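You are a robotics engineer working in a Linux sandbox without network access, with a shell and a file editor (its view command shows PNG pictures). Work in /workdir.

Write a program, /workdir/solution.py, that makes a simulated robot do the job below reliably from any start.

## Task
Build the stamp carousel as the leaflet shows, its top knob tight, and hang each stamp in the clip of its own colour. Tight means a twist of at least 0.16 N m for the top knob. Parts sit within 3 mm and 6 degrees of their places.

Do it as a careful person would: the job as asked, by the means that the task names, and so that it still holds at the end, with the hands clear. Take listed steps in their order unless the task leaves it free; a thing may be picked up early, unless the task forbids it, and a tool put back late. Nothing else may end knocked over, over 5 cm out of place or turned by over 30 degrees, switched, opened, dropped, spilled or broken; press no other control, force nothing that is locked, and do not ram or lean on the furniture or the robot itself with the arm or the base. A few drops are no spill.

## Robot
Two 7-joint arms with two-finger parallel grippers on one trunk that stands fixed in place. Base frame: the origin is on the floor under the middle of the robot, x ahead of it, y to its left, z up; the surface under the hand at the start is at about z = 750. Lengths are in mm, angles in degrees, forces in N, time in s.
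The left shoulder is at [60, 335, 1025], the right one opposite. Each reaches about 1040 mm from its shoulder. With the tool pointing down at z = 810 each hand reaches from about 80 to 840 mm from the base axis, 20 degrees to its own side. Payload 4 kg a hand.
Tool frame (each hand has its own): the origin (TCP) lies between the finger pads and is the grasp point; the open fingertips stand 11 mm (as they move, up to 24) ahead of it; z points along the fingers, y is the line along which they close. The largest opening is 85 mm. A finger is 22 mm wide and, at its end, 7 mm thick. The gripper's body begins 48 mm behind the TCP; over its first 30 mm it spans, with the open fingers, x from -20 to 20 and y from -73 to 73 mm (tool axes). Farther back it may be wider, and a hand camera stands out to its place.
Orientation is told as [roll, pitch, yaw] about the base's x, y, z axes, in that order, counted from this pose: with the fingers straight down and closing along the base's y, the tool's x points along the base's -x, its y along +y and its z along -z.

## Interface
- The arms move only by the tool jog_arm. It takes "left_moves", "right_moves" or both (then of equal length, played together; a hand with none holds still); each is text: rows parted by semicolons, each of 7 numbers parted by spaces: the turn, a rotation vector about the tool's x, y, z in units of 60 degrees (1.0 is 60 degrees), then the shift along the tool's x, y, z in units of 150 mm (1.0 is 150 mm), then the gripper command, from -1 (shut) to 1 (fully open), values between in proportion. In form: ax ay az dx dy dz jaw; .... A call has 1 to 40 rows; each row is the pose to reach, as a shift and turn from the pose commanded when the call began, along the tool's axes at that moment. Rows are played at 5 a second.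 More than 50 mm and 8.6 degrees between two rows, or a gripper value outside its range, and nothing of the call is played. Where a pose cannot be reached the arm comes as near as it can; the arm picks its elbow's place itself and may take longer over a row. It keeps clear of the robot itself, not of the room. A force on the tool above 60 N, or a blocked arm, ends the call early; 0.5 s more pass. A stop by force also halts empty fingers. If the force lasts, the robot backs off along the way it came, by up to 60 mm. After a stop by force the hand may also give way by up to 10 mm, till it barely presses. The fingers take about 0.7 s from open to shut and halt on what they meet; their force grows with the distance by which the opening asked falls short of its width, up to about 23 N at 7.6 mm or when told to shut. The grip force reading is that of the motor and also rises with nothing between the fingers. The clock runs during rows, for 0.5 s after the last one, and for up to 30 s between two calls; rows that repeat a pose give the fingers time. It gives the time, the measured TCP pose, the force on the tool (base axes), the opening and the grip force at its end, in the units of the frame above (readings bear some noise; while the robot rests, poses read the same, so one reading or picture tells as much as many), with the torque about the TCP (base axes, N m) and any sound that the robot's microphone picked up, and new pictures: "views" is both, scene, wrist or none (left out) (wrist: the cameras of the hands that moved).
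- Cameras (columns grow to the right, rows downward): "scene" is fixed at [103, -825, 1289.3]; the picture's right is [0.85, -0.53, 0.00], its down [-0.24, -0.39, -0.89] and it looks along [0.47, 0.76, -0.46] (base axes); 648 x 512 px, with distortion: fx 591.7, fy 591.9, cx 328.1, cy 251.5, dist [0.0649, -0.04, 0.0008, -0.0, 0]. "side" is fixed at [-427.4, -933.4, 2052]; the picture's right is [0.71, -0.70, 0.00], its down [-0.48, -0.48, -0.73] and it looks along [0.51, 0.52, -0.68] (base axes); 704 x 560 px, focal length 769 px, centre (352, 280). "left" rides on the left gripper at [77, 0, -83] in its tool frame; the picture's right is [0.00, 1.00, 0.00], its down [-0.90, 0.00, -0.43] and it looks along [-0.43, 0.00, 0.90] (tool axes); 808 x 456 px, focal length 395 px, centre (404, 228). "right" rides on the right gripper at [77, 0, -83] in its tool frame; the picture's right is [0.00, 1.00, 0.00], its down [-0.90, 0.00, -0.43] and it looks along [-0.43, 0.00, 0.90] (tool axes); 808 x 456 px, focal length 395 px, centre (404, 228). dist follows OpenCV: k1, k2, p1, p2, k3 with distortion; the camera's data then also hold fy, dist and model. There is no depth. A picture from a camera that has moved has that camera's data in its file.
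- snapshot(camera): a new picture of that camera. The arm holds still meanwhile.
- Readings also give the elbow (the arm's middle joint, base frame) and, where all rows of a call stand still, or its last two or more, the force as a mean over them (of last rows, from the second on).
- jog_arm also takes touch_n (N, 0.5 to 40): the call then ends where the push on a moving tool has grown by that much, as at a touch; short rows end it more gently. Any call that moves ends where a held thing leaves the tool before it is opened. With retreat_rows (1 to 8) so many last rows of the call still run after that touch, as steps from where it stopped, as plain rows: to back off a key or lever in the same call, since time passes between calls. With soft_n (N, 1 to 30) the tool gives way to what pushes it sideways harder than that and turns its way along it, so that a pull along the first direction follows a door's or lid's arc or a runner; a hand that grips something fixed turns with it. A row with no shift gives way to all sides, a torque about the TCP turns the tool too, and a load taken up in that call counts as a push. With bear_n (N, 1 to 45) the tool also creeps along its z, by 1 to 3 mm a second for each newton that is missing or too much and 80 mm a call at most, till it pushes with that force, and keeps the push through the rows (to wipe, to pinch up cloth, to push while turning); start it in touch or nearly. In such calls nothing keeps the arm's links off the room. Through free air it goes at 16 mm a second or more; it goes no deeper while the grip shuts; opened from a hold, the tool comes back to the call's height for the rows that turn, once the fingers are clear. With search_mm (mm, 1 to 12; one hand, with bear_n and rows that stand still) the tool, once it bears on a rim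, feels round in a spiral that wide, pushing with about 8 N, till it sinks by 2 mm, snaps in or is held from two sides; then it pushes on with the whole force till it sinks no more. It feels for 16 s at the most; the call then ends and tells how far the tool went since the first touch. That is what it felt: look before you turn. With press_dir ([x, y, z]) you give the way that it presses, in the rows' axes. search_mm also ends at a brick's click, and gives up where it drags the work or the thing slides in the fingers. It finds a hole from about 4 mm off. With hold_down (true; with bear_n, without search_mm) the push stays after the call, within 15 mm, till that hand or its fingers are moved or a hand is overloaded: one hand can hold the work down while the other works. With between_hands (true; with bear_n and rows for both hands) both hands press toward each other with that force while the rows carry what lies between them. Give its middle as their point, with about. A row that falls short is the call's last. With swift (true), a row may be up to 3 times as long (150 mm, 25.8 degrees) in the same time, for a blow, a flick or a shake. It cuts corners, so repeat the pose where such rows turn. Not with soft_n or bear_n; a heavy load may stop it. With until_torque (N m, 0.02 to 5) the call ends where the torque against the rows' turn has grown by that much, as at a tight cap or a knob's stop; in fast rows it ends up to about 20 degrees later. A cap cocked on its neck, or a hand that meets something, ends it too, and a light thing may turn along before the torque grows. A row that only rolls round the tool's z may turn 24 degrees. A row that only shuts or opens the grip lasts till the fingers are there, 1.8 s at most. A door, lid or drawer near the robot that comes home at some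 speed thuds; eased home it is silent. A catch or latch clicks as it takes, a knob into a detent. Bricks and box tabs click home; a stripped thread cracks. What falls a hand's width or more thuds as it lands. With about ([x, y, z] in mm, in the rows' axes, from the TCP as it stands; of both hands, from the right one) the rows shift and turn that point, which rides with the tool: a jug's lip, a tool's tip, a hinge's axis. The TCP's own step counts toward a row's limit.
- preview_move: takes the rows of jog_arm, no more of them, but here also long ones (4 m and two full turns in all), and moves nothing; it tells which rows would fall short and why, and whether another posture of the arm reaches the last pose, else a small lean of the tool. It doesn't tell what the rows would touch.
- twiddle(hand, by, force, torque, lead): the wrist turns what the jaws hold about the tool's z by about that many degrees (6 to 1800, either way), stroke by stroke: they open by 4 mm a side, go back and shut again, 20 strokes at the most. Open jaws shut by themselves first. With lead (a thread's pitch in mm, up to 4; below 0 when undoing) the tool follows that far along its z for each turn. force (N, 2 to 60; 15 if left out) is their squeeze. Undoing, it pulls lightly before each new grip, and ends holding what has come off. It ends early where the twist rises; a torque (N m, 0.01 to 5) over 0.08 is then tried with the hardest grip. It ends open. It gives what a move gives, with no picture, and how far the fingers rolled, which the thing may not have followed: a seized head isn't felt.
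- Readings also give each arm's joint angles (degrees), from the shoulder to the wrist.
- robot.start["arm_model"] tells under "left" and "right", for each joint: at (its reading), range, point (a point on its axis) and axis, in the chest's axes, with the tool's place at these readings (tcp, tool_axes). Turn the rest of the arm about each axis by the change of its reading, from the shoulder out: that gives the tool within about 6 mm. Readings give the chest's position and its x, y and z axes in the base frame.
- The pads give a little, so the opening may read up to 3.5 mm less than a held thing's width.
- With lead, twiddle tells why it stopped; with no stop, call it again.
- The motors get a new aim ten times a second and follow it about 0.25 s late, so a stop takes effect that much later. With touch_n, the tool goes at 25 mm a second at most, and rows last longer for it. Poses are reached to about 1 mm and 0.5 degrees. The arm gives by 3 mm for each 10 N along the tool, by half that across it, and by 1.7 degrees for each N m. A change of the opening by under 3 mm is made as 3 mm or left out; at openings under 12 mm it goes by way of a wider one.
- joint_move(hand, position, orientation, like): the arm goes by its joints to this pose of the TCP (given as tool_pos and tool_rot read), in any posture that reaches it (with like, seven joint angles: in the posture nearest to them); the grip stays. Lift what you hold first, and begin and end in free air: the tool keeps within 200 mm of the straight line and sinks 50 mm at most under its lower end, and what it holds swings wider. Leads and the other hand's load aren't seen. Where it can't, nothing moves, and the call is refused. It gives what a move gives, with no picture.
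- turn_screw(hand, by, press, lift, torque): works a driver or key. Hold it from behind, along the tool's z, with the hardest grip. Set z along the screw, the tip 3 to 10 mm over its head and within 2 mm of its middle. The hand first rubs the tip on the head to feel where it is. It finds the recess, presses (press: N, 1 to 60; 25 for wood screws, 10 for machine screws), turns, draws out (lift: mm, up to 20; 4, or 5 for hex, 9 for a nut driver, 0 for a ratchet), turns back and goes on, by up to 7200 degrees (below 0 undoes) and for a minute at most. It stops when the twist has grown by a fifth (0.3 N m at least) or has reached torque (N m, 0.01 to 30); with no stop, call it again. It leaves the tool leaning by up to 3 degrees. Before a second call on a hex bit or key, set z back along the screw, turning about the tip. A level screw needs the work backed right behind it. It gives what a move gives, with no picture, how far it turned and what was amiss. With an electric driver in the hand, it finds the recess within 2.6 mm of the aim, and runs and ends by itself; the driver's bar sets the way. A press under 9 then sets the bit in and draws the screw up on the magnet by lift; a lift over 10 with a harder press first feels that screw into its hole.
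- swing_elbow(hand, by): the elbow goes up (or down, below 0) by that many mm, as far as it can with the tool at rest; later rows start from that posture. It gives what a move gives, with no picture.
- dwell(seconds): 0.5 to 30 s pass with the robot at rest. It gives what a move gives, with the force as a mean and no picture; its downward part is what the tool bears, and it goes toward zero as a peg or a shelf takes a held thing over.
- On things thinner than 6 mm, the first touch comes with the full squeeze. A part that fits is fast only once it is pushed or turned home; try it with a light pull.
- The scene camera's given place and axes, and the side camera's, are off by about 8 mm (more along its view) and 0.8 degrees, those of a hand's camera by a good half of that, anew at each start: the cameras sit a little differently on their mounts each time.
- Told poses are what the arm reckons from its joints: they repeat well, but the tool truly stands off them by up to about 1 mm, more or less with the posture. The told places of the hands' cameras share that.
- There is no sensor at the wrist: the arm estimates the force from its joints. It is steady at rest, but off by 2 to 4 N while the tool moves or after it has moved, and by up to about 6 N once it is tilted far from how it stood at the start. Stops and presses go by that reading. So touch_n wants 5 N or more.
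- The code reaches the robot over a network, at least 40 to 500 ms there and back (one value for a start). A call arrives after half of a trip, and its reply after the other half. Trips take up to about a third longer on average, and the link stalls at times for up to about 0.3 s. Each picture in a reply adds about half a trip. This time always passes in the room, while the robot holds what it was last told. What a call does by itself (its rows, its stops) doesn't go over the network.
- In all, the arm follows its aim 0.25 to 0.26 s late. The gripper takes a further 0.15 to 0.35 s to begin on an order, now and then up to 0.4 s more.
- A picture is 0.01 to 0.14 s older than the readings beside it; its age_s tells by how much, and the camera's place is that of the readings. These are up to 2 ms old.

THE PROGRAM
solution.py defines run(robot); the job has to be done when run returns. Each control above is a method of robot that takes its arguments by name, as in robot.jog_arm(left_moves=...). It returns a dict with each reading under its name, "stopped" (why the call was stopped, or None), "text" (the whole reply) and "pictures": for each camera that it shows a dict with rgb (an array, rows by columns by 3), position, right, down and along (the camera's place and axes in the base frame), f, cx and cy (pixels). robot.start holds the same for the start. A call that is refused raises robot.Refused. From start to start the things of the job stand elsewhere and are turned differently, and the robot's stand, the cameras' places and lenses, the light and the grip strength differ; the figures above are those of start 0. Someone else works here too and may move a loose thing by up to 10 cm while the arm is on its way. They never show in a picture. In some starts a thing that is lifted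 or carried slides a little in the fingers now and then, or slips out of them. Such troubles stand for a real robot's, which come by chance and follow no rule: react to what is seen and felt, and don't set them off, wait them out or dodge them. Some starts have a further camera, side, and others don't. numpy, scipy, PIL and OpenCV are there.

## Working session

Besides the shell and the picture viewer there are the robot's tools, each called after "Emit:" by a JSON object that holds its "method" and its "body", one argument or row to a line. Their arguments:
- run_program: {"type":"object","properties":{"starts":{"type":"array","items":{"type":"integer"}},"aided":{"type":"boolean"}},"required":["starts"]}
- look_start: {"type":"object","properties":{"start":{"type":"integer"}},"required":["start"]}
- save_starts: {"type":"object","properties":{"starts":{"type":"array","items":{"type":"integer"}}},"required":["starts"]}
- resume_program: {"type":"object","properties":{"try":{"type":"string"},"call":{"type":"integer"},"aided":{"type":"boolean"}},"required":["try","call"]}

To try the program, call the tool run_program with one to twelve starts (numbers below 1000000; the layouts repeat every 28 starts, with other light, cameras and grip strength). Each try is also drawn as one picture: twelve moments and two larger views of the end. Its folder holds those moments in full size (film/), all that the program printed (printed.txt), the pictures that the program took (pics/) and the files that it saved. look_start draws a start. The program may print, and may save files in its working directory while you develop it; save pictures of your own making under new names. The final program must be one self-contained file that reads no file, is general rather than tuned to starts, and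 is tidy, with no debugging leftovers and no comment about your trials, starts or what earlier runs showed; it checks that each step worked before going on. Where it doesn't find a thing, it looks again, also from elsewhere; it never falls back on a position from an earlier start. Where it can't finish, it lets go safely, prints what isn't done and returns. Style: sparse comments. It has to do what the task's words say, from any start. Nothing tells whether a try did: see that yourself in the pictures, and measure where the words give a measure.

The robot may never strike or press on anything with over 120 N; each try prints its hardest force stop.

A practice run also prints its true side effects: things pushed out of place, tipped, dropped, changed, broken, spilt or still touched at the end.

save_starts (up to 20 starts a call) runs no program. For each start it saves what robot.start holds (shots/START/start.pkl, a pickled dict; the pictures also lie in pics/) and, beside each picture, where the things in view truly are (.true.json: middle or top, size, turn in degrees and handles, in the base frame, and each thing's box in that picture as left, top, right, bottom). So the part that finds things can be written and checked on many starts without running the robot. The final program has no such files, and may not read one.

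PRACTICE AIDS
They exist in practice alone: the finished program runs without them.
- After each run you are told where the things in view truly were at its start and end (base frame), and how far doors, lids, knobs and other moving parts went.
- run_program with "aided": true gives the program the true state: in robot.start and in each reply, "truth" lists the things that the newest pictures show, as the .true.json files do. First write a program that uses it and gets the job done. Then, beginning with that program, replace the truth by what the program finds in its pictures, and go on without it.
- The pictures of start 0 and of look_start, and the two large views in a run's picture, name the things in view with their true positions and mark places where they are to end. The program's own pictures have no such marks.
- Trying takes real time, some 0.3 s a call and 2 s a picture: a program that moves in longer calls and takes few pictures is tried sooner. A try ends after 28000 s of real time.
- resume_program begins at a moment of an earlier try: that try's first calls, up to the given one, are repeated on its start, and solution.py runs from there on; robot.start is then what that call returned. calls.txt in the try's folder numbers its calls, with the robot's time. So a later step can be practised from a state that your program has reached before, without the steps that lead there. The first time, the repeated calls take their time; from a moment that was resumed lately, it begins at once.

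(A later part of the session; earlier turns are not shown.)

```bash
cd /workdir; cat runs/021_start51/printed.txt; grep -v '^#' runs/021_start51/log.txt | cut -c1-210 | head -330
```

```text
the fingers missed the foot
the red stamp did not enter its clip
the red stamp did not enter its clip
the red stamp did not enter its clip
the red stamp slipped out of the fingers
the red stamp was not found
the red stamp was not found
the red stamp did not enter its clip
the blue stamp did not enter its clip
the green stamp did not enter its clip
the green stamp did not enter its clip
the green stamp did not enter its clip
the green stamp did not enter its clip
the green stamp did not enter its clip
the green stamp did not enter its clip
the yellow stamp slipped out of the fingers
the yellow stamp slipped out of the fingers
the left hand could not rise
the red stamp did not enter its clip
the second sleeve is no longer where it was
the knob slipped out of the fingers
there is no way to take the knob
there is no way to take the knob
there is no way to take the knob
there is no way to take the knob
there is no way to take the knob
there is no way to take the knob
the knob could not be mounted
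Not done: the pink stamp is not in its place; the orange stamp is not in its place; the teal stamp is not in its place; the purple stamp is not in its place; the knob is not in its place; the knob is not tight
    found large wheel [635.7 324.1 764.5] lean 6 yaw -126 0.80 label 0.00
    found small wheel [ 559.4 -308.4  765.5] lean 0 yaw 38 0.76 label 0.00
    found red stamp [385.7 337.8 787.5] lean 0 yaw -130 0.79 label 5.10
    found yellow stamp [495.6 380.4 783.8] lean 12 yaw -71 0.80 label 6.87
    found green stamp [377.9 221.6 787.6] lean 0 yaw 97 0.67 label 5.35
    found blue stamp [450.5 209.4 787.2] lean 0 yaw -90 0.74 label 5.34
    found pink stamp [ 374.4 -326.6  782.6] lean 0 yaw 49 0.64 label 0.00
    found orange stamp [ 360.5 -388.9  775.1] lean 0 yaw 35 0.73 label 0.00
    found teal stamp [ 381.3 -266.6  782.6] lean 0 yaw 91 0.67 label 0.00
    found purple stamp [ 661.6 -112.7  761.3] lean 92 yaw 164 0.83 label 0.00
    found knob [ 413.2 -131.2  762.9] lean 69 yaw 176 0.81 label 0.00
    found first sleeve [651.9 147.8 775.2] lean 0 yaw -1 0.81 label 0.00
    found second sleeve [ 513.2 -113.6  757.7] lean 90 yaw -106 0.69 label 0.00
    cal [[1.27, -2.97, -4.27, -0.32, -0.19, 0.61], [1.25, -1.84, -4.56, 0.25, 0.25, 0.21]] foot [602.6  44.3 751.2] cloth 424
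== move_foot cpu 25 wall 124
== pick foot left lean 0 tilt 0 cam 66 [602.8  44.5 835. ]
!! pick: the fingers missed the foot
== find_carousel cpu 26 wall 159
    foot False 0.10 [606.1  43.6 751.1] [ 3.5 -0.7 -0.1]
    foot True 0.78 [554.6  74.3 749.3] [-0.  0. -0.]
== move_foot cpu 27 wall 184
== pick foot left lean 0 tilt 0 cam 90 [554.7  74.1 833.1]
    moved [ 0.3  0.  -0.3 -0.   0.   0.2]
    foot True 0.77 [430.5  45.2 749.6] [ 0.4 -0.  -0.4]
== pick first sleeve left lean 0 tilt 0 cam -130 [651.6 147.3 774.3]
    moved [ 0.1 -0.1  0.6 -0.   0.  -0.6]
    hold first sleeve True 0.60 [2.3 0.  0. ] [ 0.1 -0.6 -4. ] label 0.00
== approach cpu 30 wall 234
    hold first sleeve True 0.81 [-1.1  0.   1.5] [-0.2  0.5 -1.6] label 0.00
    foot True 0.74 [430.4  44.6 749.8] [-0.1 -0.6  0.2]
== slip_on cpu 30 wall 240
    foot True 0.76 [430.1  45.2 749.6] [-0.4  0.6 -0.2]
    seated first sleeve True 0.76 [430.3  45.5 767.8] lean 0.5 yaw 9.2
== pick large wheel left lean 6 tilt 0 cam 98 [635.9 324.  763.4]
    moved [ 0.4 -0.2  0.4 -0.3  0.1 -0. ]
    hold large wheel True 0.75 [-0.3 -0.   0.2] [-0.2  0.1 -0. ] label 0.00
== approach cpu 31 wall 287
    hold large wheel True 0.77 [-0.   0.   0.1] [0.  0.1 0. ] label 0.00
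    foot True 0.76 [430.3  45.  749.6] [ 0.2 -0.3 -0. ]
    hold large wheel True 0.76 [-0.  -0.   0.1] [-0.   0.1 -0. ] label 0.00
    foot True 0.77 [430.   45.2 749.4] [-0.3  0.3 -0.2]
== slip_on cpu 32 wall 313
    foot True 0.72 [430.2  45.2 749.4] [ 0.1 -0.   0. ]
    seated large wheel True 0.75 [430.6  45.2 818.8] lean 0.3 yaw 0.0
== pick red stamp left lean 0 tilt 0 cam -40 [385.5 338.3 786.8]
    moved [-0.2  0.4 -1.1  0.1  0.1  0.5]
    hold red stamp True 0.73 [ 0.1  0.  -0. ] [ 0.1 -0.5  0.3] label 20.00
== approach cpu 33 wall 358
    hold red stamp True 0.74 [-0.1 -0.   0. ] [-0.   0.1  0. ] label 20.00
    foot True 0.67 [430.5  44.8 749.1] [ 0.4 -0.4 -0.3] | l 0.77 yaw -0.0 lean 0.8
    hold red stamp True 0.73 [-0.1  0.   0. ] [0.1 0.1 0. ] label 20.00
    foot True 0.67 [430.2  45.1 749.3] [-0.3  0.3  0.1] | l 0.76 yaw -0.0 lean 0.7
== hang cpu 33 wall 378
    hold red stamp True 0.63 [ 4.6  0.1 -6.3] [ -0.1 -38.   -0.3] label 4.00
    foot True 0.74 [429.5  45.  750.5] [-0.7 -0.1  1.3] | l 0.73 yaw 0.0 lean 0.2
!! hang: the red stamp did not enter its clip
== put_down cpu 34 wall 392
    hold red stamp True 0.71 [-0. -0. -0.] [-0.   0.7  0.2] label 4.00
== hunt cpu 34 wall 428
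    found red stamp [558.5 191.9 767.7] lean 89 yaw -66 0.78 label 20.00
== make_room cpu 35 wall 462
== pick red stamp left lean 89 tilt -58 cam 24 [558.5 191.9 767.7]
    moved [ 0.7  0.9 -1.4 -0.6  0.8  0.2]
    hold red stamp True 0.78 [-0.4 -0.1  0. ] [ 0.1 -0.4  0.6] label 20.00
== put_down cpu 36 wall 486
REFUSED joint_move it found no way there; nothing moved
REFUSED joint_move it found no way there; nothing moved
REFUSED joint_move it found no way there; nothing moved
REFUSED joint_move it found no way there; nothing moved
    hold red stamp True 0.77 [ 0.1  0.  -0. ] [-0.1  2.1  0.1] label 20.00
== pick red stamp left lean 0 tilt 0 cam -78 [564.4 196.2 787. ]
    moved [-0.2 -1.  -2.2  0.4  0.1  1. ]
    hold red stamp True 0.73 [ 0.4 -0.   0. ] [-0.1 -0.2  1.3] label 20.00
== approach cpu 37 wall 545
    hold red stamp True 0.74 [ 0.1  0.1 -0. ] [-0. -0. -1.] label 20.00
    foot True 0.69 [430.1  44.9 750. ] [ 0.6 -0.1 -0.5] | l 0.76 yaw -0.0 lean 1.0
    hold red stamp True 0.74 [-0.1 -0.   0. ] [-0.   0.1  0.1] label 20.00
    foot True 0.67 [430.   44.9 749.5] [-0.1  0.  -0.4] | l 0.75 yaw 0.0 lean 0.7
== hang cpu 38 wall 562
    hold red stamp True 0.61 [ 4.4  0.1 -6. ] [ -0.4 -37.2  -1. ] label 4.00
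    foot True 0.75 [429.4  45.2 750.4] [-0.5  0.2  0.8] | l 0.74 yaw -0.0 lean 0.2
!! hang: the red stamp did not enter its clip
== put_down cpu 38 wall 576
    hold red stamp True 0.69 [ 0.1 -0.  -0. ] [0.  1.2 0.5] label 4.00
== hunt cpu 39 wall 615
    found red stamp [557.5 190.5 768.1] lean 88 yaw -65 0.76 label 20.00
== make_room cpu 40 wall 657
== pick red stamp left lean 88 tilt -58 cam 25 [557.5 190.5 768.1]
    moved [ 0.5  0.7 -1.8 -0.9 -0.1  0. ]
    hold red stamp True 0.78 [ 0.2 -0.   0.1] [-0.1 -0.2  0. ] label 20.00
== put_down cpu 41 wall 685
REFUSED joint_move it found no way there; nothing moved
REFUSED joint_move it found no way there; nothing moved
REFUSED joint_move it found no way there; nothing moved
REFUSED joint_move it found no way there; nothing moved
    hold red stamp True 0.76 [ 0.1  0.1 -0. ] [-0.2  2.  -0. ] label 20.00
== pick red stamp left lean 0 tilt 0 cam -84 [564.9 197.  786.9]
    moved [ 0.1 -0.9 -1.7  0.2  0.  -2.2]
    hold red stamp True 0.74 [0.3 0.  0. ] [-0.2 -0.2  1.9] label 20.00
== approach cpu 42 wall 751
    hold red stamp True 0.74 [-0.  0.  0.] [-0.1  0.2 -1.6] label 20.00
    foot True 0.61 [430.2  44.9 749.8] [ 0.7 -0.3 -0.6] | l 0.76 yaw 0.0 lean 0.9
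    hold red stamp True 0.74 [0.1 0.  0. ] [ 0.  -0.1 -0.1] label 20.00
    foot True 0.68 [429.9  45.  749.3] [-0.2  0.1 -0.5] | l 0.76 yaw -0.0 lean 0.8
== hang cpu 43 wall 766
    hold red stamp True 0.60 [ 3.3  0.1 -5. ] [  1.2 -38.7   3.2] label 4.00
    foot True 0.74 [429.3  45.1 750.6] [-0.7  0.   1.3] | l 0.72 yaw -0.0 lean 0.3
!! hang: the red stamp did not enter its clip
== put_down cpu 43 wall 780
!! put_down: the red stamp slipped out of the fingers
== hunt cpu 44 wall 800
    found red stamp NOT
    found red stamp NOT
    found red stamp NOT
== find_carousel cpu 57 wall 951
    foot True 0.78 [430.1  45.2 749.8] [ 0.8  0.2 -0.7] | l 0.82 yaw 0.0 lean 0.2
    seated red stamp False 0.00 [568.1 195.3 843.7] lean 5.1 yaw -86.6
== find_carousel cpu 58 wall 985
    foot True 0.79 [430.2  45.3 749.4] [ 0.1  0.1 -0.4] | l 0.80 yaw 0.0 lean 0.3
    seated red stamp False 0.05 [568.1 195.3 843.7] lean 5.1 yaw -86.6
== hunt cpu 59 wall 1015
    found red stamp [601.3 272.  772.9] lean 109 yaw -31 0.60 label 16.14
== make_room cpu 60 wall 1044
== pick red stamp left lean 109 tilt -115 cam -119 [601.3 272.  772.9]
    moved [-0.9  1.  -1.6  1.3 -4.6 -1.2]
    hold red stamp True 0.70 [ 0.4  0.1 -0.3] [  0.4 -18.    1.2] label 20.00
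== put_down cpu 61 wall 1068
    hold red stamp True 0.69 [ 0.4 -0.1 -0.2] [1.  0.5 0.1] label 20.00
== make_room cpu 62 wall 1100
== pick red stamp left lean 92 tilt -45 cam 90 [564.9 270.1 768.2]
    moved [-0.1  1.8 -3.4 -3.2  2.5  0.1]
    hold red stamp True 0.75 [-0.2 -0.1 -0.1] [ 0.3 -0.2 -0. ] label 20.00
== put_down cpu 63 wall 1120
    hold red stamp True 0.72 [-0.1  0.1 -0.2] [-0.3  0.7 -0.1] label 20.00
== pick red stamp left lean 0 tilt 0 cam 74 [565.6 269.7 785.8]
    moved [-0.8 -2.8 -1.  -0.   0.1 -0.1]
    hold red stamp True 0.73 [-0.8 -0.  -0.1] [0.4 0.2 0.6] label 20.00
== approach cpu 64 wall 1177
    hold red stamp True 0.72 [ 0.1  0.  -0.1] [-0.1 -0.1  0. ] label 20.00
    foot True 0.68 [431.2  45.  748.3] [ 1.  -0.3 -1.1] | l 0.76 yaw -0.0 lean 0.6
    hold red stamp True 0.73 [ 0.1 -0.  -0.1] [-0. -0. -0.] label 20.00
    foot True 0.70 [431.2  45.3 747.7] [ 0.1  0.3 -0.5] | l 0.76 yaw -0.0 lean 0.5
== hang cpu 65 wall 1201
    hold red stamp True 0.54 [-0.5 -0.1 -2. ] [  0.3 -40.8   0.8] label 4.00
    foot True 0.73 [429.5  45.  750.2] [-1.7 -0.3  2.5] | l 0.71 yaw 0.0 lean 0.2
!! hang: the red stamp did not enter its clip
== put_down cpu 66 wall 1212
    hold red stamp True 0.72 [ 5.9  0.2 -4.9] [ 0.1  7.3 -1.4] label 4.00
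== hunt cpu 67 wall 1247
    found red stamp [554.4 190.3 768.1] lean 88 yaw -66 0.77 label 20.00
== pick blue stamp left lean 0 tilt 0 cam 0 [450.1 209.5 786.4]
    moved [-0.1  0.  -1.2  0.1  0.1 -0.5]
    hold blue stamp True 0.72 [ 0.  -0.1 -0. ] [0.3 0.2 0. ] label 20.00
== approach cpu 69 wall 1306
    hold blue stamp True 0.74 [ 0.   0.1 -0. ] [ 0.2 -0.2 -0.3] label 20.00
    foot True 0.55 [430.1  45.3 750.4] [0.6 0.3 0.1] | l 0.74 yaw 0.0 lean 0.7
    hold blue stamp True 0.74 [ 0.  -0.1 -0. ] [-0.1 -0.  -0. ] label 20.00
    foot True 0.67 [430.6  45.3 749.7] [ 0.5  0.1 -0.6] | l 0.77 yaw 0.0 lean 0.6
== hang cpu 70 wall 1325
    hold blue stamp True 0.62 [ 4.1  0.2 -5.9] [ -1.8 -37.2  -5. ] label 4.00
    foot True 0.71 [430.4  45.6 750. ] [-0.1  0.3  0.3] | l 0.74 yaw 0.0 lean 0.2
!! hang: the blue stamp did not enter its clip
== put_down cpu 71 wall 1338
    hold blue stamp True 0.70 [ 0.4  0.  -0.1] [0.1 0.4 1.2] label 4.00
== hunt cpu 71 wall 1360
    found blue stamp [467.6 265.8 768.3] lean 88 yaw -55 0.80 label 20.00
== make_room cpu 73 wall 1395
== pick blue stamp left lean 88 tilt 58 cam -145 [467.6 265.8 768.3]
    moved [ 1.2  1.1 -0.8 -0.1  1.6  0.2]
    hold blue stamp True 0.69 [-0.6  0.   0. ] [ 0.2 -1.   0.6] label 20.00
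== put_down cpu 74 wall 1417
REFUSED joint_move it found no way there; nothing moved
REFUSED joint_move it found no way there; nothing moved
REFUSED joint_move it found no way there; nothing moved
REFUSED joint_move it found no way there; nothing moved
    hold blue stamp True 0.72 [-0.  -0.1 -0. ] [ 0.1  0.1 -0.2] label 20.00
== pick blue stamp left lean 0 tilt 0 cam -69 [475.5 269.1 786. ]
    moved [-0.2  0.3 -0.4  0.   0.1  0.2]
    hold blue stamp True 0.74 [-0.2  0.   0. ] [-0.2  0.1  0.5] label 20.00
== approach cpu 76 wall 1483
    hold blue stamp True 0.72 [-0.2  0.  -0. ] [0.2 0.  5.7] label 20.00
    foot True 0.54 [430.   45.2 750.2] [-0.4 -0.4  0.2] | l 0.74 yaw 0.0 lean 0.8
    hold blue stamp True 0.73 [ 0. -0. -0.] [-0.  -0.1 -0. ] label 20.00
    foot True 0.65 [430.6  45.2 749.7] [ 0.6  0.  -0.5] | l 0.76 yaw 0.0 lean 0.6
== hang cpu 77 wall 1503
    hold blue stamp True 0.61 [-0. -0.  0.] [ 0.   0.1 -0. ] label 4.00
    foot True 0.72 [430.2  45.8 750.4] [-0.4  0.5  0.6] | l 0.77 yaw -0.0 lean 0.3
    foot True 0.73 [430.1  45.5 749.6] [-0.1 -0.3 -0.7] | l 0.77 yaw 0.3 lean 3.7
    seated blue stamp True 0.73 [429.8 -17.6 778.9] lean 1.6 yaw -3.0
== pick green stamp left lean 0 tilt 0 cam -173 [377.5 221.9 786.9]
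    moved [ 0.5  0.2 -1.2 -0.  -0.1 -0.6]
    hold green stamp True 0.73 [-0.1 -0.   0. ] [-0.2 -0.1  0.4] label 20.00
== approach cpu 78 wall 1556
    hold green stamp True 0.71 [ 0.  -0.  -0.1] [ 0.1 -0.  -0.2] label 20.00
    foot True 0.63 [430.4  45.2 749.8] [ 0.2 -0.3  0.2] | l 0.74 yaw 0.1 lean 3.6
    hold green stamp True 0.72 [ 0.1 -0.  -0.1] [-0.  -0.1  0. ] label 20.00
    foot True 0.65 [430.7  45.2 749.8] [ 0.3 -0.  -0.1] | l 0.73 yaw 0.1 lean 3.3
== hang cpu 79 wall 1587
    hold green stamp True 0.61 [ 4.7  0.3 -5.7] [  1.2 -29.7   4.1] label 4.00
    foot True 0.69 [431.1  45.2 750.3] [ 0.5 -0.   0.5] | l 0.70 yaw 0.3 lean 4.4
!! hang: the green stamp did not enter its clip
== put_down cpu 80 wall 1601
    hold green stamp True 0.68 [ 0.1 -0.2  0. ] [-0.  -1.6  2.3] label 4.06
== hunt cpu 80 wall 1628
    found green stamp [422.8 211.  768.2] lean 88 yaw -31 0.71 label 20.00
== make_room cpu 81 wall 1665
== pick green stamp left lean 88 tilt -90 cam 59 [422.8 211.  768.2]
    moved [ 0.1 -0.4 -0.7  0.3 -0.9 -0. ]
    hold green stamp True 0.72 [ 0.  -0.  -0.3] [-0.3 -1.   0.1] label 17.62
== put_down cpu 82 wall 1687
    hold green stamp True 0.72 [ 0.1  0.  -0.2] [0.4 0.1 0. ] label 20.00
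== make_room cpu 83 wall 1703
== pick green stamp left lean 89 tilt -58 cam 24 [429.8 225.2 767.1]
    moved [ 1.1  0.9 -0.7 -0.7  0.   0.1]
    hold green stamp True 0.77 [ 0.4 -0.1 -0.1] [ 0.1 -0.5  0.2] label 20.00
== put_down cpu 84 wall 1725
    hold green stamp True 0.64 [ 0.   0.2 -0.1] [-0.2 -0.3 -0.3] label 20.00
== pick green stamp left lean 0 tilt 0 cam 42 [431.4 226.9 787. ]
    moved [-0.6  0.4 -1.7 -0.   0.  -0.2]
    hold green stamp True 0.65 [-0.2 -0.  -0. ] [-0.2  0.2  0. ] label 20.00
== approach cpu 86 wall 1764
    hold green stamp True 0.67 [ 0.2  0.  -0. ] [ 0.  -0.4 -0.3] label 20.00
    foot True 0.62 [429.6  44.9 749.4] [-1.5 -0.3 -0.9] | l 0.72 yaw -0.1 lean 3.5
    hold green stamp True 0.71 [-0.2 -0.  -0.1] [0.  0.3 0.1] label 20.00
    foot True 0.65 [430.5  45.1 749.3] [ 0.8  0.3 -0.1] | l 0.74 yaw -0.1 lean 3.6
== hang cpu 87 wall 1775
    hold green stamp True 0.55 [ 1.   0.1 -3. ] [ -0.1 -38.5  -0.3] label 4.00
    foot True 0.69 [431.2  45.1 750.4] [ 0.8 -0.   1.1] | l 0.72 yaw 0.1 lean 4.3
!! hang: the green stamp did not enter its clip
== put_down cpu 88 wall 1786
    hold green stamp True 0.72 [ 3.7  0.1 -3.6] [-0.  -2.1 -2.4] label 4.00
== hunt cpu 89 wall 1803
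    found green stamp [427.3 221.  768.1] lean 88 yaw -27 0.72 label 20.00
== make_room cpu 90 wall 1835
== pick green stamp left lean 88 tilt -58 cam 63 [427.3 221.  768.1]
    moved [ 0.1  0.9 -1.5 -0.7  0.3  0.3]
    hold green stamp True 0.74 [-0.  -0.1  0. ] [-0.  -0.3  0.5] label 20.00
== put_down cpu 91 wall 1854
    hold green stamp True 0.65 [ 0.1 -0.  -0.2] [ 0.  -0.   0.2] label 20.00
== pick green stamp left lean 0 tilt 0 cam 44 [431.1 225.6 786.8]
    moved [ 0.2  1.2 -1.5  0.1  0.1 -0.4]
    hold green stamp True 0.65 [ 0.3 -0.  -0. ] [0.5 0.3 0.2] label 20.00
== approach cpu 93 wall 1894
    hold green stamp True 0.70 [ 0.2  0.  -0. ] [-0.  -0.3 -0.2] label 20.00
    foot True 0.64 [429.2  45.4 749.1] [-2.   0.2 -1.3] | l 0.69 yaw -0.1 lean 3.6
    hold green stamp True 0.71 [-0.2 -0.  -0.1] [-0.   0.4  0. ] label 20.00
    foot True 0.64 [430.3  45.1 749.1] [ 1.  -0.3 -0. ] | l 0.76 yaw -0.0 lean 4.1
== hang cpu 94 wall 1902
    hold green stamp True 0.57 [-0.7 -0.1 -1.3] [ -0.2 -36.7  -0.6] label 4.00
    foot True 0.69 [431.   45.4 750.2] [0.7 0.3 1.1] | l 0.69 yaw 0.0 lean 4.3
!! hang: the green stamp did not enter its clip
== approach cpu 95 wall 1911
    hold green stamp True 0.73 [ 6.   0.2 -5.4] [0.  3.  0.9] label 4.00
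    foot True 0.59 [430.3  45.9 749.8] [-0.7  0.5 -0.4] | l 0.60 yaw 0.0 lean 4.6
    hold green stamp True 0.72 [ 0. -0. -0.] [ 0.   0.  -0.6] label 4.00
    foot True 0.60 [430.7  45.7 749.9] [ 0.4 -0.2  0.1] | l 0.63 yaw 0.0 lean 4.6
== hang cpu 96 wall 1924
!! hang: the green stamp did not enter its clip
== put_down cpu 96 wall 1932
    hold green stamp True 0.60 [-10.    0.3  11.5] [ -0.4 -11.2  -2.6] label 4.00
== hunt cpu 97 wall 1947
    found green stamp [459.3 211.8 768.8] lean 89 yaw -23 0.70 label 20.00
== make_room cpu 98 wall 1974
== pick green stamp left lean 89 tilt 90 cam -113 [459.3 211.8 768.8]
    moved [ 1.1  1.5 -3.1 -1.4 -0.6 -0.4]
    hold green stamp True 0.74 [ 0.2  0.  -0.1] [-0.3 -0.4  0.7] label 20.00
== put_down cpu 99 wall 1993
    hold green stamp True 0.67 [ 0.1 -0.1 -0.1] [-0.1  0.  -0.1] label 20.00
== make_room cpu 100 wall 2013
== pick green stamp left lean 88 tilt 58 cam 28 [446.1 255.  766.6]
    moved [ 0.3 -0.2  1.5  0.7 -0.6 -0.1]
    hold green stamp True 0.59 [0.6 0.  0. ] [ 0.  -0.4  0.5] label 20.00
== put_down cpu 101 wall 2030
    hold green stamp True 0.69 [-0. -0. -0.] [0.1 0.2 0. ] label 20.00
== pick green stamp left lean 0 tilt 0 cam -72 [445.  255.4 786.1]
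    moved [-0.4 -0.  -0.7  0.  -0.   0. ]
    hold green stamp True 0.69 [ 0.4 -0.   0. ] [ 0.3 -0.   1.2] label 20.00
== approach cpu 103 wall 2078
    hold green stamp True 0.71 [-0.1  0.  -0.1] [-0.   0.4 -1. ] label 20.00
    foot True 0.62 [430.4  45.1 749.5] [-0.3 -0.6 -0.5] | l 0.74 yaw -1.9 lean 3.8
    hold green stamp True 0.71 [ 0.  -0.  -0.1] [ 0.1 -0.   0.3] label 20.00
    foot True 0.63 [430.3  45.1 749.4] [-0.1 -0.  -0.1] | l 0.76 yaw -1.9 lean 4.1
== hang cpu 104 wall 2091
    hold green stamp True 0.55 [ 1.6  0.1 -3.3] [ -0.4 -36.8  -1. ] label 4.00
    foot True 0.68 [431.   45.4 750.6] [0.7 0.3 1.2] | l 0.70 yaw -1.8 lean 4.3
!! hang: the green stamp did not enter its clip
== put_down cpu 105 wall 2101
    hold green stamp True 0.73 [ 3.5 -0.  -3. ] [-0.1  2.8  1.9] label 4.00
== hunt cpu 106 wall 2118
    found green stamp [425.4 215.1 768.5] lean 88 yaw -26 0.70 label 20.00
== make_room cpu 107 wall 2145
== pick green stamp left lean 88 tilt -58 cam 64 [425.4 215.1 768.5]
    moved [ 0.5  0.8 -1.6 -0.3 -0.2 -0. ]
    hold green stamp True 0.74 [-0.2 -0.   0. ] [-0.2 -0.4  0. ] label 20.00
== put_down cpu 108 wall 2164
    hold green stamp True 0.64 [-0.   0.  -0.1] [-0.   0.2  0.1] label 20.00
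== pick green stamp left lean 0 tilt 0 cam 43 [430.5 225.4 786.9]
    moved [-0.2  1.  -1.7 -0.  -0.   0.2]
    hold green stamp True 0.65 [-0.3 -0.1 -0. ] [0.1 0.3 0.3] label 20.00
== approach cpu 110 wall 2207
    hold green stamp True 0.69 [ 0.2  0.1 -0. ] [ 0.1 -0.3 -0.5] label 20.00
    foot True 0.61 [429.4  44.9 749.5] [-1.6 -0.5 -1.1] | l 0.69 yaw -1.7 lean 3.6
    hold green stamp True 0.70 [-0.1 -0.1 -0.1] [-0.2  0.3  0. ] label 20.00
    foot True 0.64 [430.5  45.1 749.5] [ 1.1  0.2 -0. ] | l 0.75 yaw -1.7 lean 3.8
== hang cpu 111 wall 2217
    hold green stamp True 0.56 [-0.9 -0.  -0.7] [  0.2 -34.6   0.7] label 4.00
    foot True 0.70 [431.1  45.1 750.5] [0.7 0.  1. ] | l 0.73 yaw -1.5 lean 4.3
!! hang: the green stamp did not enter its clip
== put_down cpu 112 wall 2227
    hold green stamp True 0.72 [ 6.   0.1 -5.7] [ 0.  -0.4  4.1] label 4.00
== hunt cpu 113 wall 2248
    found green stamp [425.2 214.4 768.3] lean 89 yaw -28 0.71 label 20.00
== pick yellow stamp left lean 12 tilt 0 cam 19 [495.6 380.6 783.1]
    moved [ 0.4 -0.2 -0.7 -0.1  0.1  0.2]
    hold yellow stamp True 0.74 [0.1 0.  0. ] [-0.4  0.2  0.5] label 20.00
== approach cpu 115 wall 2300
!! approach: the yellow stamp slipped out of the fingers
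== hunt cpu 115 wall 2305
    found yellow stamp [418.9 231.  782.9] lean 88 yaw 162 0.79 label 2.49
== make_room cpu 117 wall 2341
== pick yellow stamp left lean 88 tilt 45 cam -107 [418.9 231.  782.9]
    moved [-0.7 -0.9  0.7 -0.5  0.9 -0.5]
    hold yellow stamp True 0.71 [-0.1  0.1  0.1] [-0.1 -0.2  0.9] label 2.49
== put_down cpu 119 wall 2361
    hold yellow stamp True 0.73 [-2.6 -0.2  4.1] [-0.1 -1.3 -0.1] label 2.49
== pick yellow stamp left lean 0 tilt 0 cam 143 [505.5 316.  786. ]
    moved [ 0.2 -1.  -0.6 -0.1 -0.  -2.1]
    hold yellow stamp True 0.75 [0.3 0.  0. ] [ 0.1 -0.2  0. ] label 18.49
== approach cpu 120 wall 2405
    hold yellow stamp True 0.76 [-0.1  0.   0. ] [0.  0.1 0.4] label 20.00
```

```bash
cd /workdir; grep -n -A14 -m1 '== hang' runs/021_start51/log.txt | cut -c1-200; ls runs/021_start51 | head -30; grep -n -B10 -m1 '== hang' runs/021_start51/log.txt | cut -c1-200
```

```text
129:== hang cpu 33 wall 378
130-#109 258 l jog_ to8 [523.6  45.  861.1] miss [-0.1 -0.  -0.7] 0.3 F[-1  0  1] w24.9 
131-#110 259 l jog_ to10 [494.6  45.  861.1] miss [0.1 0.4 0.5] 0.3 F[ 1  1 -1] w24.9 
132-    hold red stamp True 0.63 [ 4.6  0.1 -6.3] [ -0.1 -38.   -0.3] label 4.00
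133-    foot True 0.74 [429.5  45.  750.5] [-0.7 -0.1  1.3] | l 0.73 yaw 0.0 lean 0.2
134-#112 262 l jog_ [523.6  45.  906.1] miss [0.  0.1 0.4] 0.2 F[ 0 -1 -1] w24.9 
135-!! hang: the red stamp did not enter its clip
136-== put_down cpu 34 wall 392
137-#113 277 l join [555.  190.6 899.3] miss [-0.2  0.4 -0.5] 0.3 F[ 1  0 -1] w24.9 
138-#114 278 l jog_ [555.  190.6 850.3] miss [-0.6 -0.  -0.3] 0.3 F[ 1  0 -1] w24.9 
139-    hold red stamp True 0.71 [-0. -0. -0.] [-0.   0.7  0.2] label 4.00
140-#116 279 l jog_ [555.1 190.6 823.4] miss [-0.7  0.3 -0.7] 0.3 F[ 1  0 -1] w24.9 
141-#117 280 l jog_ to6 [555.1 190.6 814.4] miss [-0.1 -0.   1.5] 0.2 F[0 0 1] w24.9 
142-#118 281 l jog_ [555.1 190.6 814.4] miss [-0.4 -0.  -0. ] 0.2 F[ 0  0 -2] w33.6 
143-#119 283 l jog_ [530.2 179.2 850. ] miss [-0.2 -0.1  0.6] 0.3 F[ 1  0 -1] w33.6 
calls.txt
film
film.png
fits0.png
fits1.png
fits2.png
fits3.png
fits4.png
fits5.png
log.txt
looks.pkl
pics
printed.txt
solution.py
119-#102 247 l jog_ [385.4 338.6 894.7] miss [-0.4 -0.3  0.4] 0.2 F[-1 -1 -2] w24.9 
120-    hold red stamp True 0.73 [ 0.1  0.  -0. ] [ 0.1 -0.5  0.3] label 20.00
121-== approach cpu 33 wall 358
122-#104 248 l jog_ [385.4 338.6 911. ] miss [-0.4  0.   0. ] 0.2 F[ 0  0 -1] w24.9 
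123-#105 254 l join [523.9  45.1 910.9] miss [ 0.5 -0.3  0.2] 0.2 F[0 0 0] w24.9 
124-    hold red stamp True 0.74 [-0.1 -0.   0. ] [-0.   0.1  0. ] label 20.00
125-    foot True 0.67 [430.5  44.8 749.1] [ 0.4 -0.4 -0.3] | l 0.77 yaw -0.0 lean 0.8
126-#107 256 l jog_ [523.9  45.1 891.6] miss [-0.  -0.3 -0.7] 0.2 F[ 0  0 -1] w24.9 
127-    hold red stamp True 0.73 [-0.1  0.   0. ] [0.1 0.1 0. ] label 20.00
128-    foot True 0.67 [430.2  45.1 749.3] [-0.3  0.3  0.1] | l 0.76 yaw -0.0 lean 0.7
129:== hang cpu 33 wall 378
```

View /workdir/runs/021_start51/fits0.png

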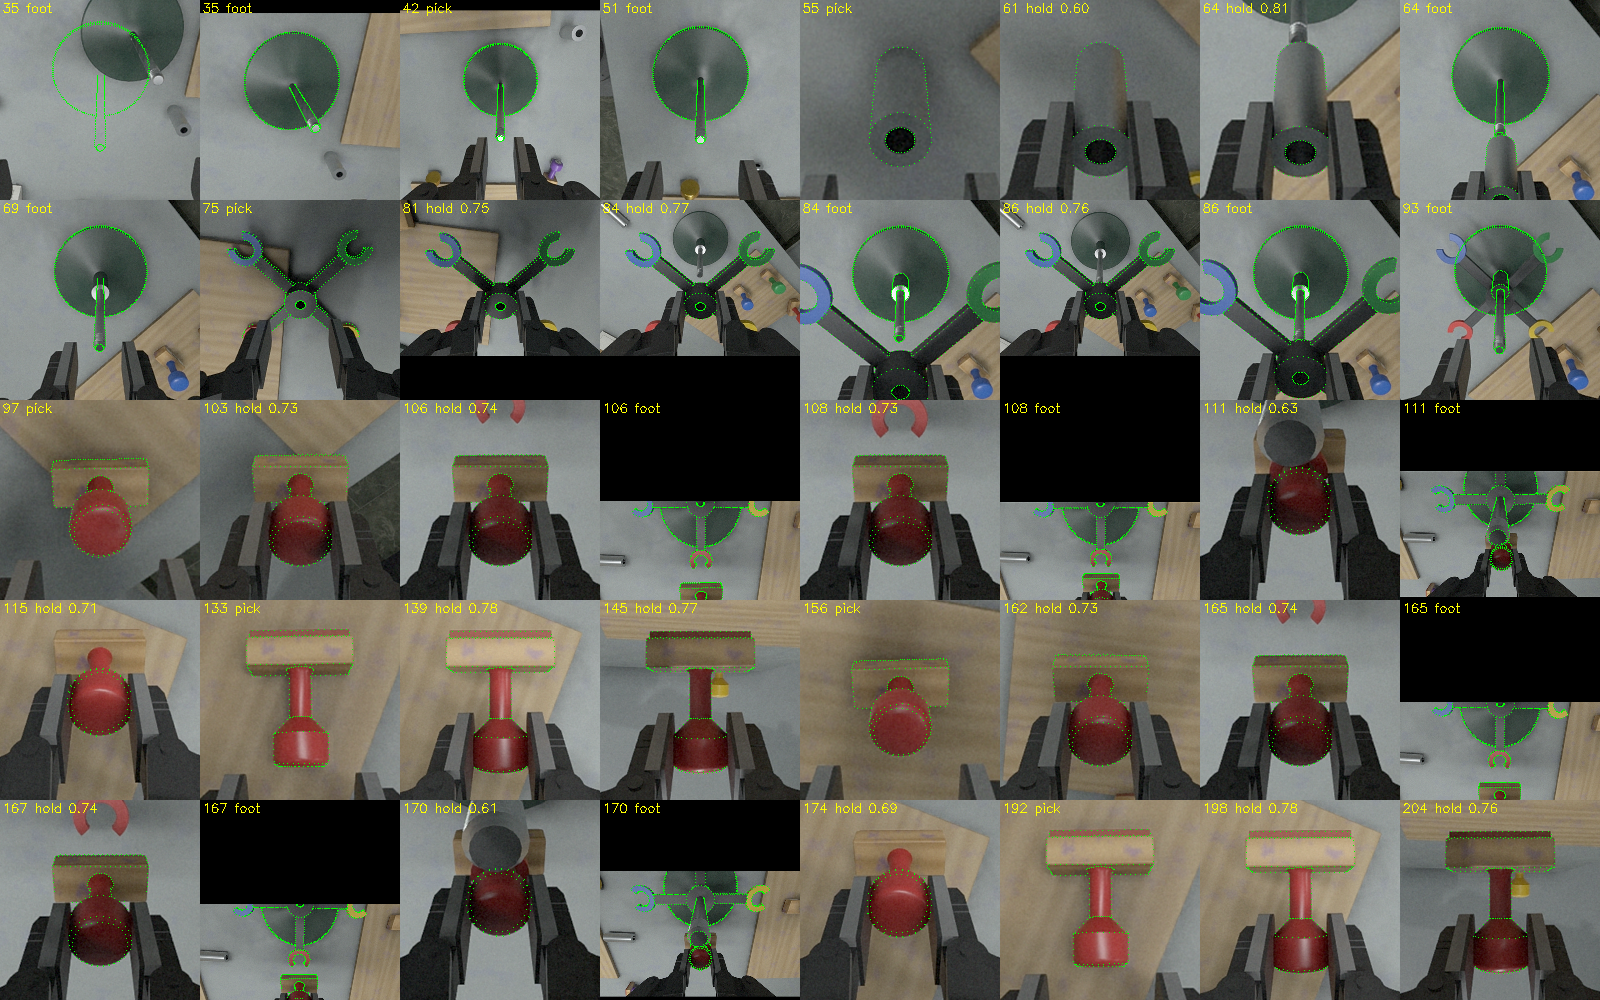

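```bash
cd /workdir; grep -v '^#' runs/021_start51/log.txt | cut -c1-170 | tail -n +331 | grep -v 'foot True' | head -150
```

```text
    hold yellow stamp True 0.75 [-0.1  0.   0. ] [ 0.1  0.2 -0.7] label 20.00
== hang cpu 121 wall 2426
!! hang: the yellow stamp slipped out of the fingers
== hunt cpu 121 wall 2431
!! hunt: the left hand could not rise
== hunt cpu 121 wall 2433
    found yellow stamp NOT
    found yellow stamp NOT
    found yellow stamp NOT
== find_carousel cpu 130 wall 2525
    seated yellow stamp True 0.79 [431.8 111.4 783. ] lean 3.1 yaw 174.4
== inspect cpu 131 wall 2547
== find_carousel cpu 131 wall 2547
    seated blue stamp True 0.79 [429.5 -20.7 782.9] lean 2.0 yaw -7.4
    seated yellow stamp True 0.80 [431.9 111.3 783.2] lean 3.1 yaw 174.2
== pick blue stamp left lean 2 tilt 0 cam 83 [429.6 -19.7 812.9]
    moved [ 0.2 -0.3 -0.8 -0.1 -0.  -0.1]
    seated blue stamp True 0.73 [429.5 -22.  782.5] lean 3.5 yaw -0.7
== pick yellow stamp left lean 3 tilt 0 cam 69 [431.6 109.7 812.4]
    moved [-0.1  0.2  0.4  0.2  0.3  0.3]
    seated yellow stamp True 0.69 [432.  110.7 782.7] lean 2.5 yaw 179.2
== pick green stamp left lean 89 tilt 90 cam -119 [422.  211.9 768.2]
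    moved [-0.9 -1.2 -2.9  0.2  2.7  0.4]
    hold green stamp True 0.73 [-1.1 -0.  -0.1] [-0.1 -0.4  0.5] label 20.00
== put_down cpu 134 wall 2623
    hold green stamp True 0.68 [ 0.2 -0.1 -0.1] [-0.3 -0.  -0.1] label 20.00
== make_room cpu 135 wall 2645
== pick red stamp left lean 88 tilt -58 cam 24 [554.4 190.3 768.1]
    moved [ 0.4  0.7 -1.6 -0.7  0.2 -0. ]
    hold red stamp True 0.78 [ 0.5 -0.1 -0. ] [ 0.7 -0.5  1. ] label 20.00
== put_down cpu 136 wall 2664
REFUSED joint_move it found no way there; nothing moved
REFUSED joint_move it found no way there; nothing moved
REFUSED joint_move it found no way there; nothing moved
REFUSED joint_move it found no way there; nothing moved
    hold red stamp True 0.76 [-0.  0. -0.] [0.2 1.2 0.1] label 20.00
== pick red stamp left lean 0 tilt 0 cam -79 [564.5 194.8 787. ]
    moved [ 0.2 -0.9 -1.6  0.2  0.1 -0.8]
    hold red stamp True 0.73 [ 0.2 -0.   0. ] [-0.1 -0.3  1.4] label 20.00
== approach cpu 137 wall 2710
    hold red stamp True 0.74 [0.  0.1 0. ] [ 0.   0.2 -1.4] label 20.00
    hold red stamp True 0.73 [-0.1 -0.   0. ] [-0.1  0.1  0. ] label 20.00
== hang cpu 137 wall 2722
    hold red stamp True 0.59 [ 0.9 -0.1 -2.6] [  0.7 -37.3   1.8] label 4.00
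!! hang: the red stamp did not enter its clip
== put_down cpu 138 wall 2733
    hold red stamp True 0.72 [ 4.   0.1 -3.6] [ 0.   3.8 -1.3] label 4.00
== hunt cpu 139 wall 2765
    found red stamp [554.5 190.7 768.3] lean 89 yaw -67 0.76 label 20.00
== make_room cpu 140 wall 2804
== pick red stamp left lean 89 tilt -58 cam 23 [554.5 190.7 768.3]
    moved [ 0.4  1.  -2.1 -0.3  1.4  0.4]
    hold red stamp True 0.78 [ 0.6 -0.1  0.1] [ 0.1 -0.4  0.8] label 20.00
== put_down cpu 140 wall 2832
REFUSED joint_move it found no way there; nothing moved
REFUSED joint_move it found no way there; nothing moved
REFUSED joint_move it found no way there; nothing moved
REFUSED joint_move it found no way there; nothing moved
    hold red stamp True 0.75 [-0.1  0.   0.1] [0.2 0.6 0.1] label 20.00
== pick red stamp left lean 0 tilt 0 cam -75 [564.8 194.9 786.9]
    moved [ 0.1 -1.  -1.5  0.3  0.1  0.6]
    hold red stamp True 0.72 [0.4 0.  0. ] [-0.3 -0.8  0.8] label 20.00
== approach cpu 142 wall 2894
    hold red stamp True 0.74 [0. 0. 0.] [-0.1  0.  -0.3] label 20.00
    hold red stamp True 0.75 [0.1 0.  0. ] [ 0.1 -0.1  0. ] label 20.00
== hang cpu 142 wall 2907
    hold red stamp True 0.58 [-0. -0.  0.] [-0.1  0.2 -0.2] label 4.00
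    seated red stamp True 0.75 [492.   44.5 780.4] lean 2.3 yaw 90.0
== make_room cpu 143 wall 2920
== pick green stamp left lean 88 tilt -58 cam -146 [505.6 301.1 766.8]
    moved [ 1.   0.3  0.  -0.2  0.2 -0.1]
    hold green stamp True 0.76 [ 0.1 -0.  -0.1] [ 0.1 -0.4  0.1] label 20.00
== put_down cpu 144 wall 2935
    hold green stamp True 0.76 [-0.1 -0.  -0.1] [0.1 0.5 0.1] label 20.00
== pick green stamp left lean 0 tilt 0 cam -65 [505.3 299.7 786.9]
    moved [ 0.5 -1.1 -1.7  0.1  0.   0.5]
    hold green stamp True 0.69 [ 0.6 -0.1  0. ] [ 0.4 -0.4  1.2] label 20.00
== approach cpu 145 wall 2970
    hold green stamp True 0.70 [-0.1  0.1 -0. ] [-0.1  0.2  7.7] label 20.00
    hold green stamp True 0.72 [0.5 0.  3.4] [-0.2 -0.2  2.2] label 20.00
== hang cpu 146 wall 2983
    hold green stamp True 0.66 [ 0.1 -0.   0. ] [ 0.  -0.1  0.1] label 20.00
    seated green stamp True 0.76 [366.6  46.  784.2] lean 1.0 yaw -90.4
== inspect cpu 147 wall 2995
== find_carousel cpu 147 wall 2995
    seated blue stamp True 0.79 [429.6 -21.4 782.7] lean 2.9 yaw -0.9
    seated yellow stamp True 0.78 [431.3 110.9 782.9] lean 2.5 yaw 179.3
    seated red stamp True 0.78 [494.6  44.3 782.7] lean 0.6 yaw 89.8
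    seated green stamp True 0.78 [366.1  46.  783.3] lean 0.6 yaw -90.3
== make_room cpu 149 wall 3020
== pick knob right lean 69 tilt -45 cam -95 [ 413.4 -131.   763.5]
    moved [ 0.3 -0.4 -1.3  0.4 -0.2  1.2]
    hold knob True 0.76 [-0.1 -0.1 -0.1] [ 0.  -2.6  0.8] label 0.00
== put_down cpu 150 wall 3044
    hold knob True 0.71 [ 0.1  0.  -0.1] [-0.   0.2  0.2] label 0.00
== make_room cpu 150 wall 3064
== pick knob right lean 0 tilt 0 cam -97 [ 415.3 -121.7  764.3]
    moved [ 0.2 -0.7 -0.3  0.  -0.  -4.5]
    hold knob True 0.75 [-0.2  0.  -0. ] [ 0.  -1.5 -1. ] label 0.00
== put_down cpu 151 wall 3085
    hold knob True 0.79 [ 0.1  0.  -0. ] [ 0.1 -0.2 -0.1] label 0.00
== make_room cpu 152 wall 3106
== pick knob right lean 0 tilt 0 cam 93 [ 417.  -119.5  766.7]
    doubted ['second sleeve']
!! pick: the second sleeve is no longer where it was
== hunt cpu 152 wall 3112
    found second sleeve [ 513.5 -114.   757.5] lean 90 yaw -85 0.69 label 0.00
== make_room cpu 154 wall 3131
== pick second sleeve right lean 90 tilt -90 cam 87 [ 513.5 -114.   757.5]
    moved [ 0.2 -0.1  0.2 -0.7  0.1  0.2]
    hold second sleeve True 0.78 [ 0.6 -0.  -0. ] [-0.   0.4  0.4] label 0.00
== put_down cpu 155 wall 3147
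    hold second sleeve True 0.64 [ 0.  -0.1 -0. ] [ 0.   0.1 -0.1] label 0.00
== make_room cpu 155 wall 3173
== pick second sleeve right lean 90 tilt 58 cam -122 [ 490.2 -194.7  766.4]
    moved [ 0.3  0.8 -0.4 -0.2 -0.4  0.2]
    hold second sleeve True 0.77 [-0.7  0.  -0. ] [0.  0.1 0.2] label 0.00
== put_down cpu 157 wall 3193
REFUSED joint_move it found no way there; nothing moved
REFUSED joint_move it found no way there; nothing moved
REFUSED joint_move it found no way there; nothing moved
REFUSED joint_move it found no way there; nothing moved
    hold second sleeve True 0.79 [ 1.2  0.  -2. ] [0.  2.3 0. ] label 0.00
== pick second sleeve right lean 0 tilt 0 cam 94 [ 490.3 -196.5  785.2]
    moved [-0.2  1.8 -0.1 -0.  -0.  -3.5]
    hold second sleeve True 0.78 [-0.9 -0.  -0. ] [ 0.3 -0.   2.8] label 0.00
== approach cpu 158 wall 3263
    hold second sleeve True 0.82 [0. 0. 0.] [ 0.   0.  -5.1] label 0.00
== slip_on cpu 158 wall 3272
    seated second sleeve True 0.74 [431.2  44.7 837.4] lean 0.2 yaw 137.0
== pick small wheel right lean 0 tilt 0 cam 23 [ 559.3 -308.3  766.3]
    moved [ 0.2  0.  -0.2 -0.   0.   0. ]
    hold small wheel True 0.75 [-0.2  0.   0.1] [0.1 0.2 0. ] label 0.00
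== approach cpu 159 wall 3307
    hold small wheel True 0.77 [ 0. -0. -0.] [-0.  -0.2 -0. ] label 0.00
    hold small wheel True 0.78 [0. 0. 0.] [ 0. -0. -0.] label 0.00
== slip_on cpu 160 wall 3320
    seated small wheel True 0.79 [431.   44.3 889.2] lean 0.4 yaw 44.6
== pick knob right lean 0 tilt 0 cam 88 [ 416.2 -119.7  764.7]
    moved [-0.6 -0.  -0.1 -0.  -0.   4.4]
    hold knob True 0.76 [0.4 0.1 0. ] [ 0.1 -1.1  2.8] label 0.00
== approach cpu 161 wall 3352
!! approach: the knob slipped out of the fingers
== hunt cpu 161 wall 3357
    found knob [465.8 -33.4 764.6] lean 92 yaw 11 0.73 label 0.00
== make_room cpu 162 wall 3381
!! make_room: there is no way to take the knob
== hunt cpu 163 wall 3382
    found knob [465.7 -33.4 765.2] lean 93 yaw 10 0.75 label 0.00
== make_room cpu 164 wall 3405
```

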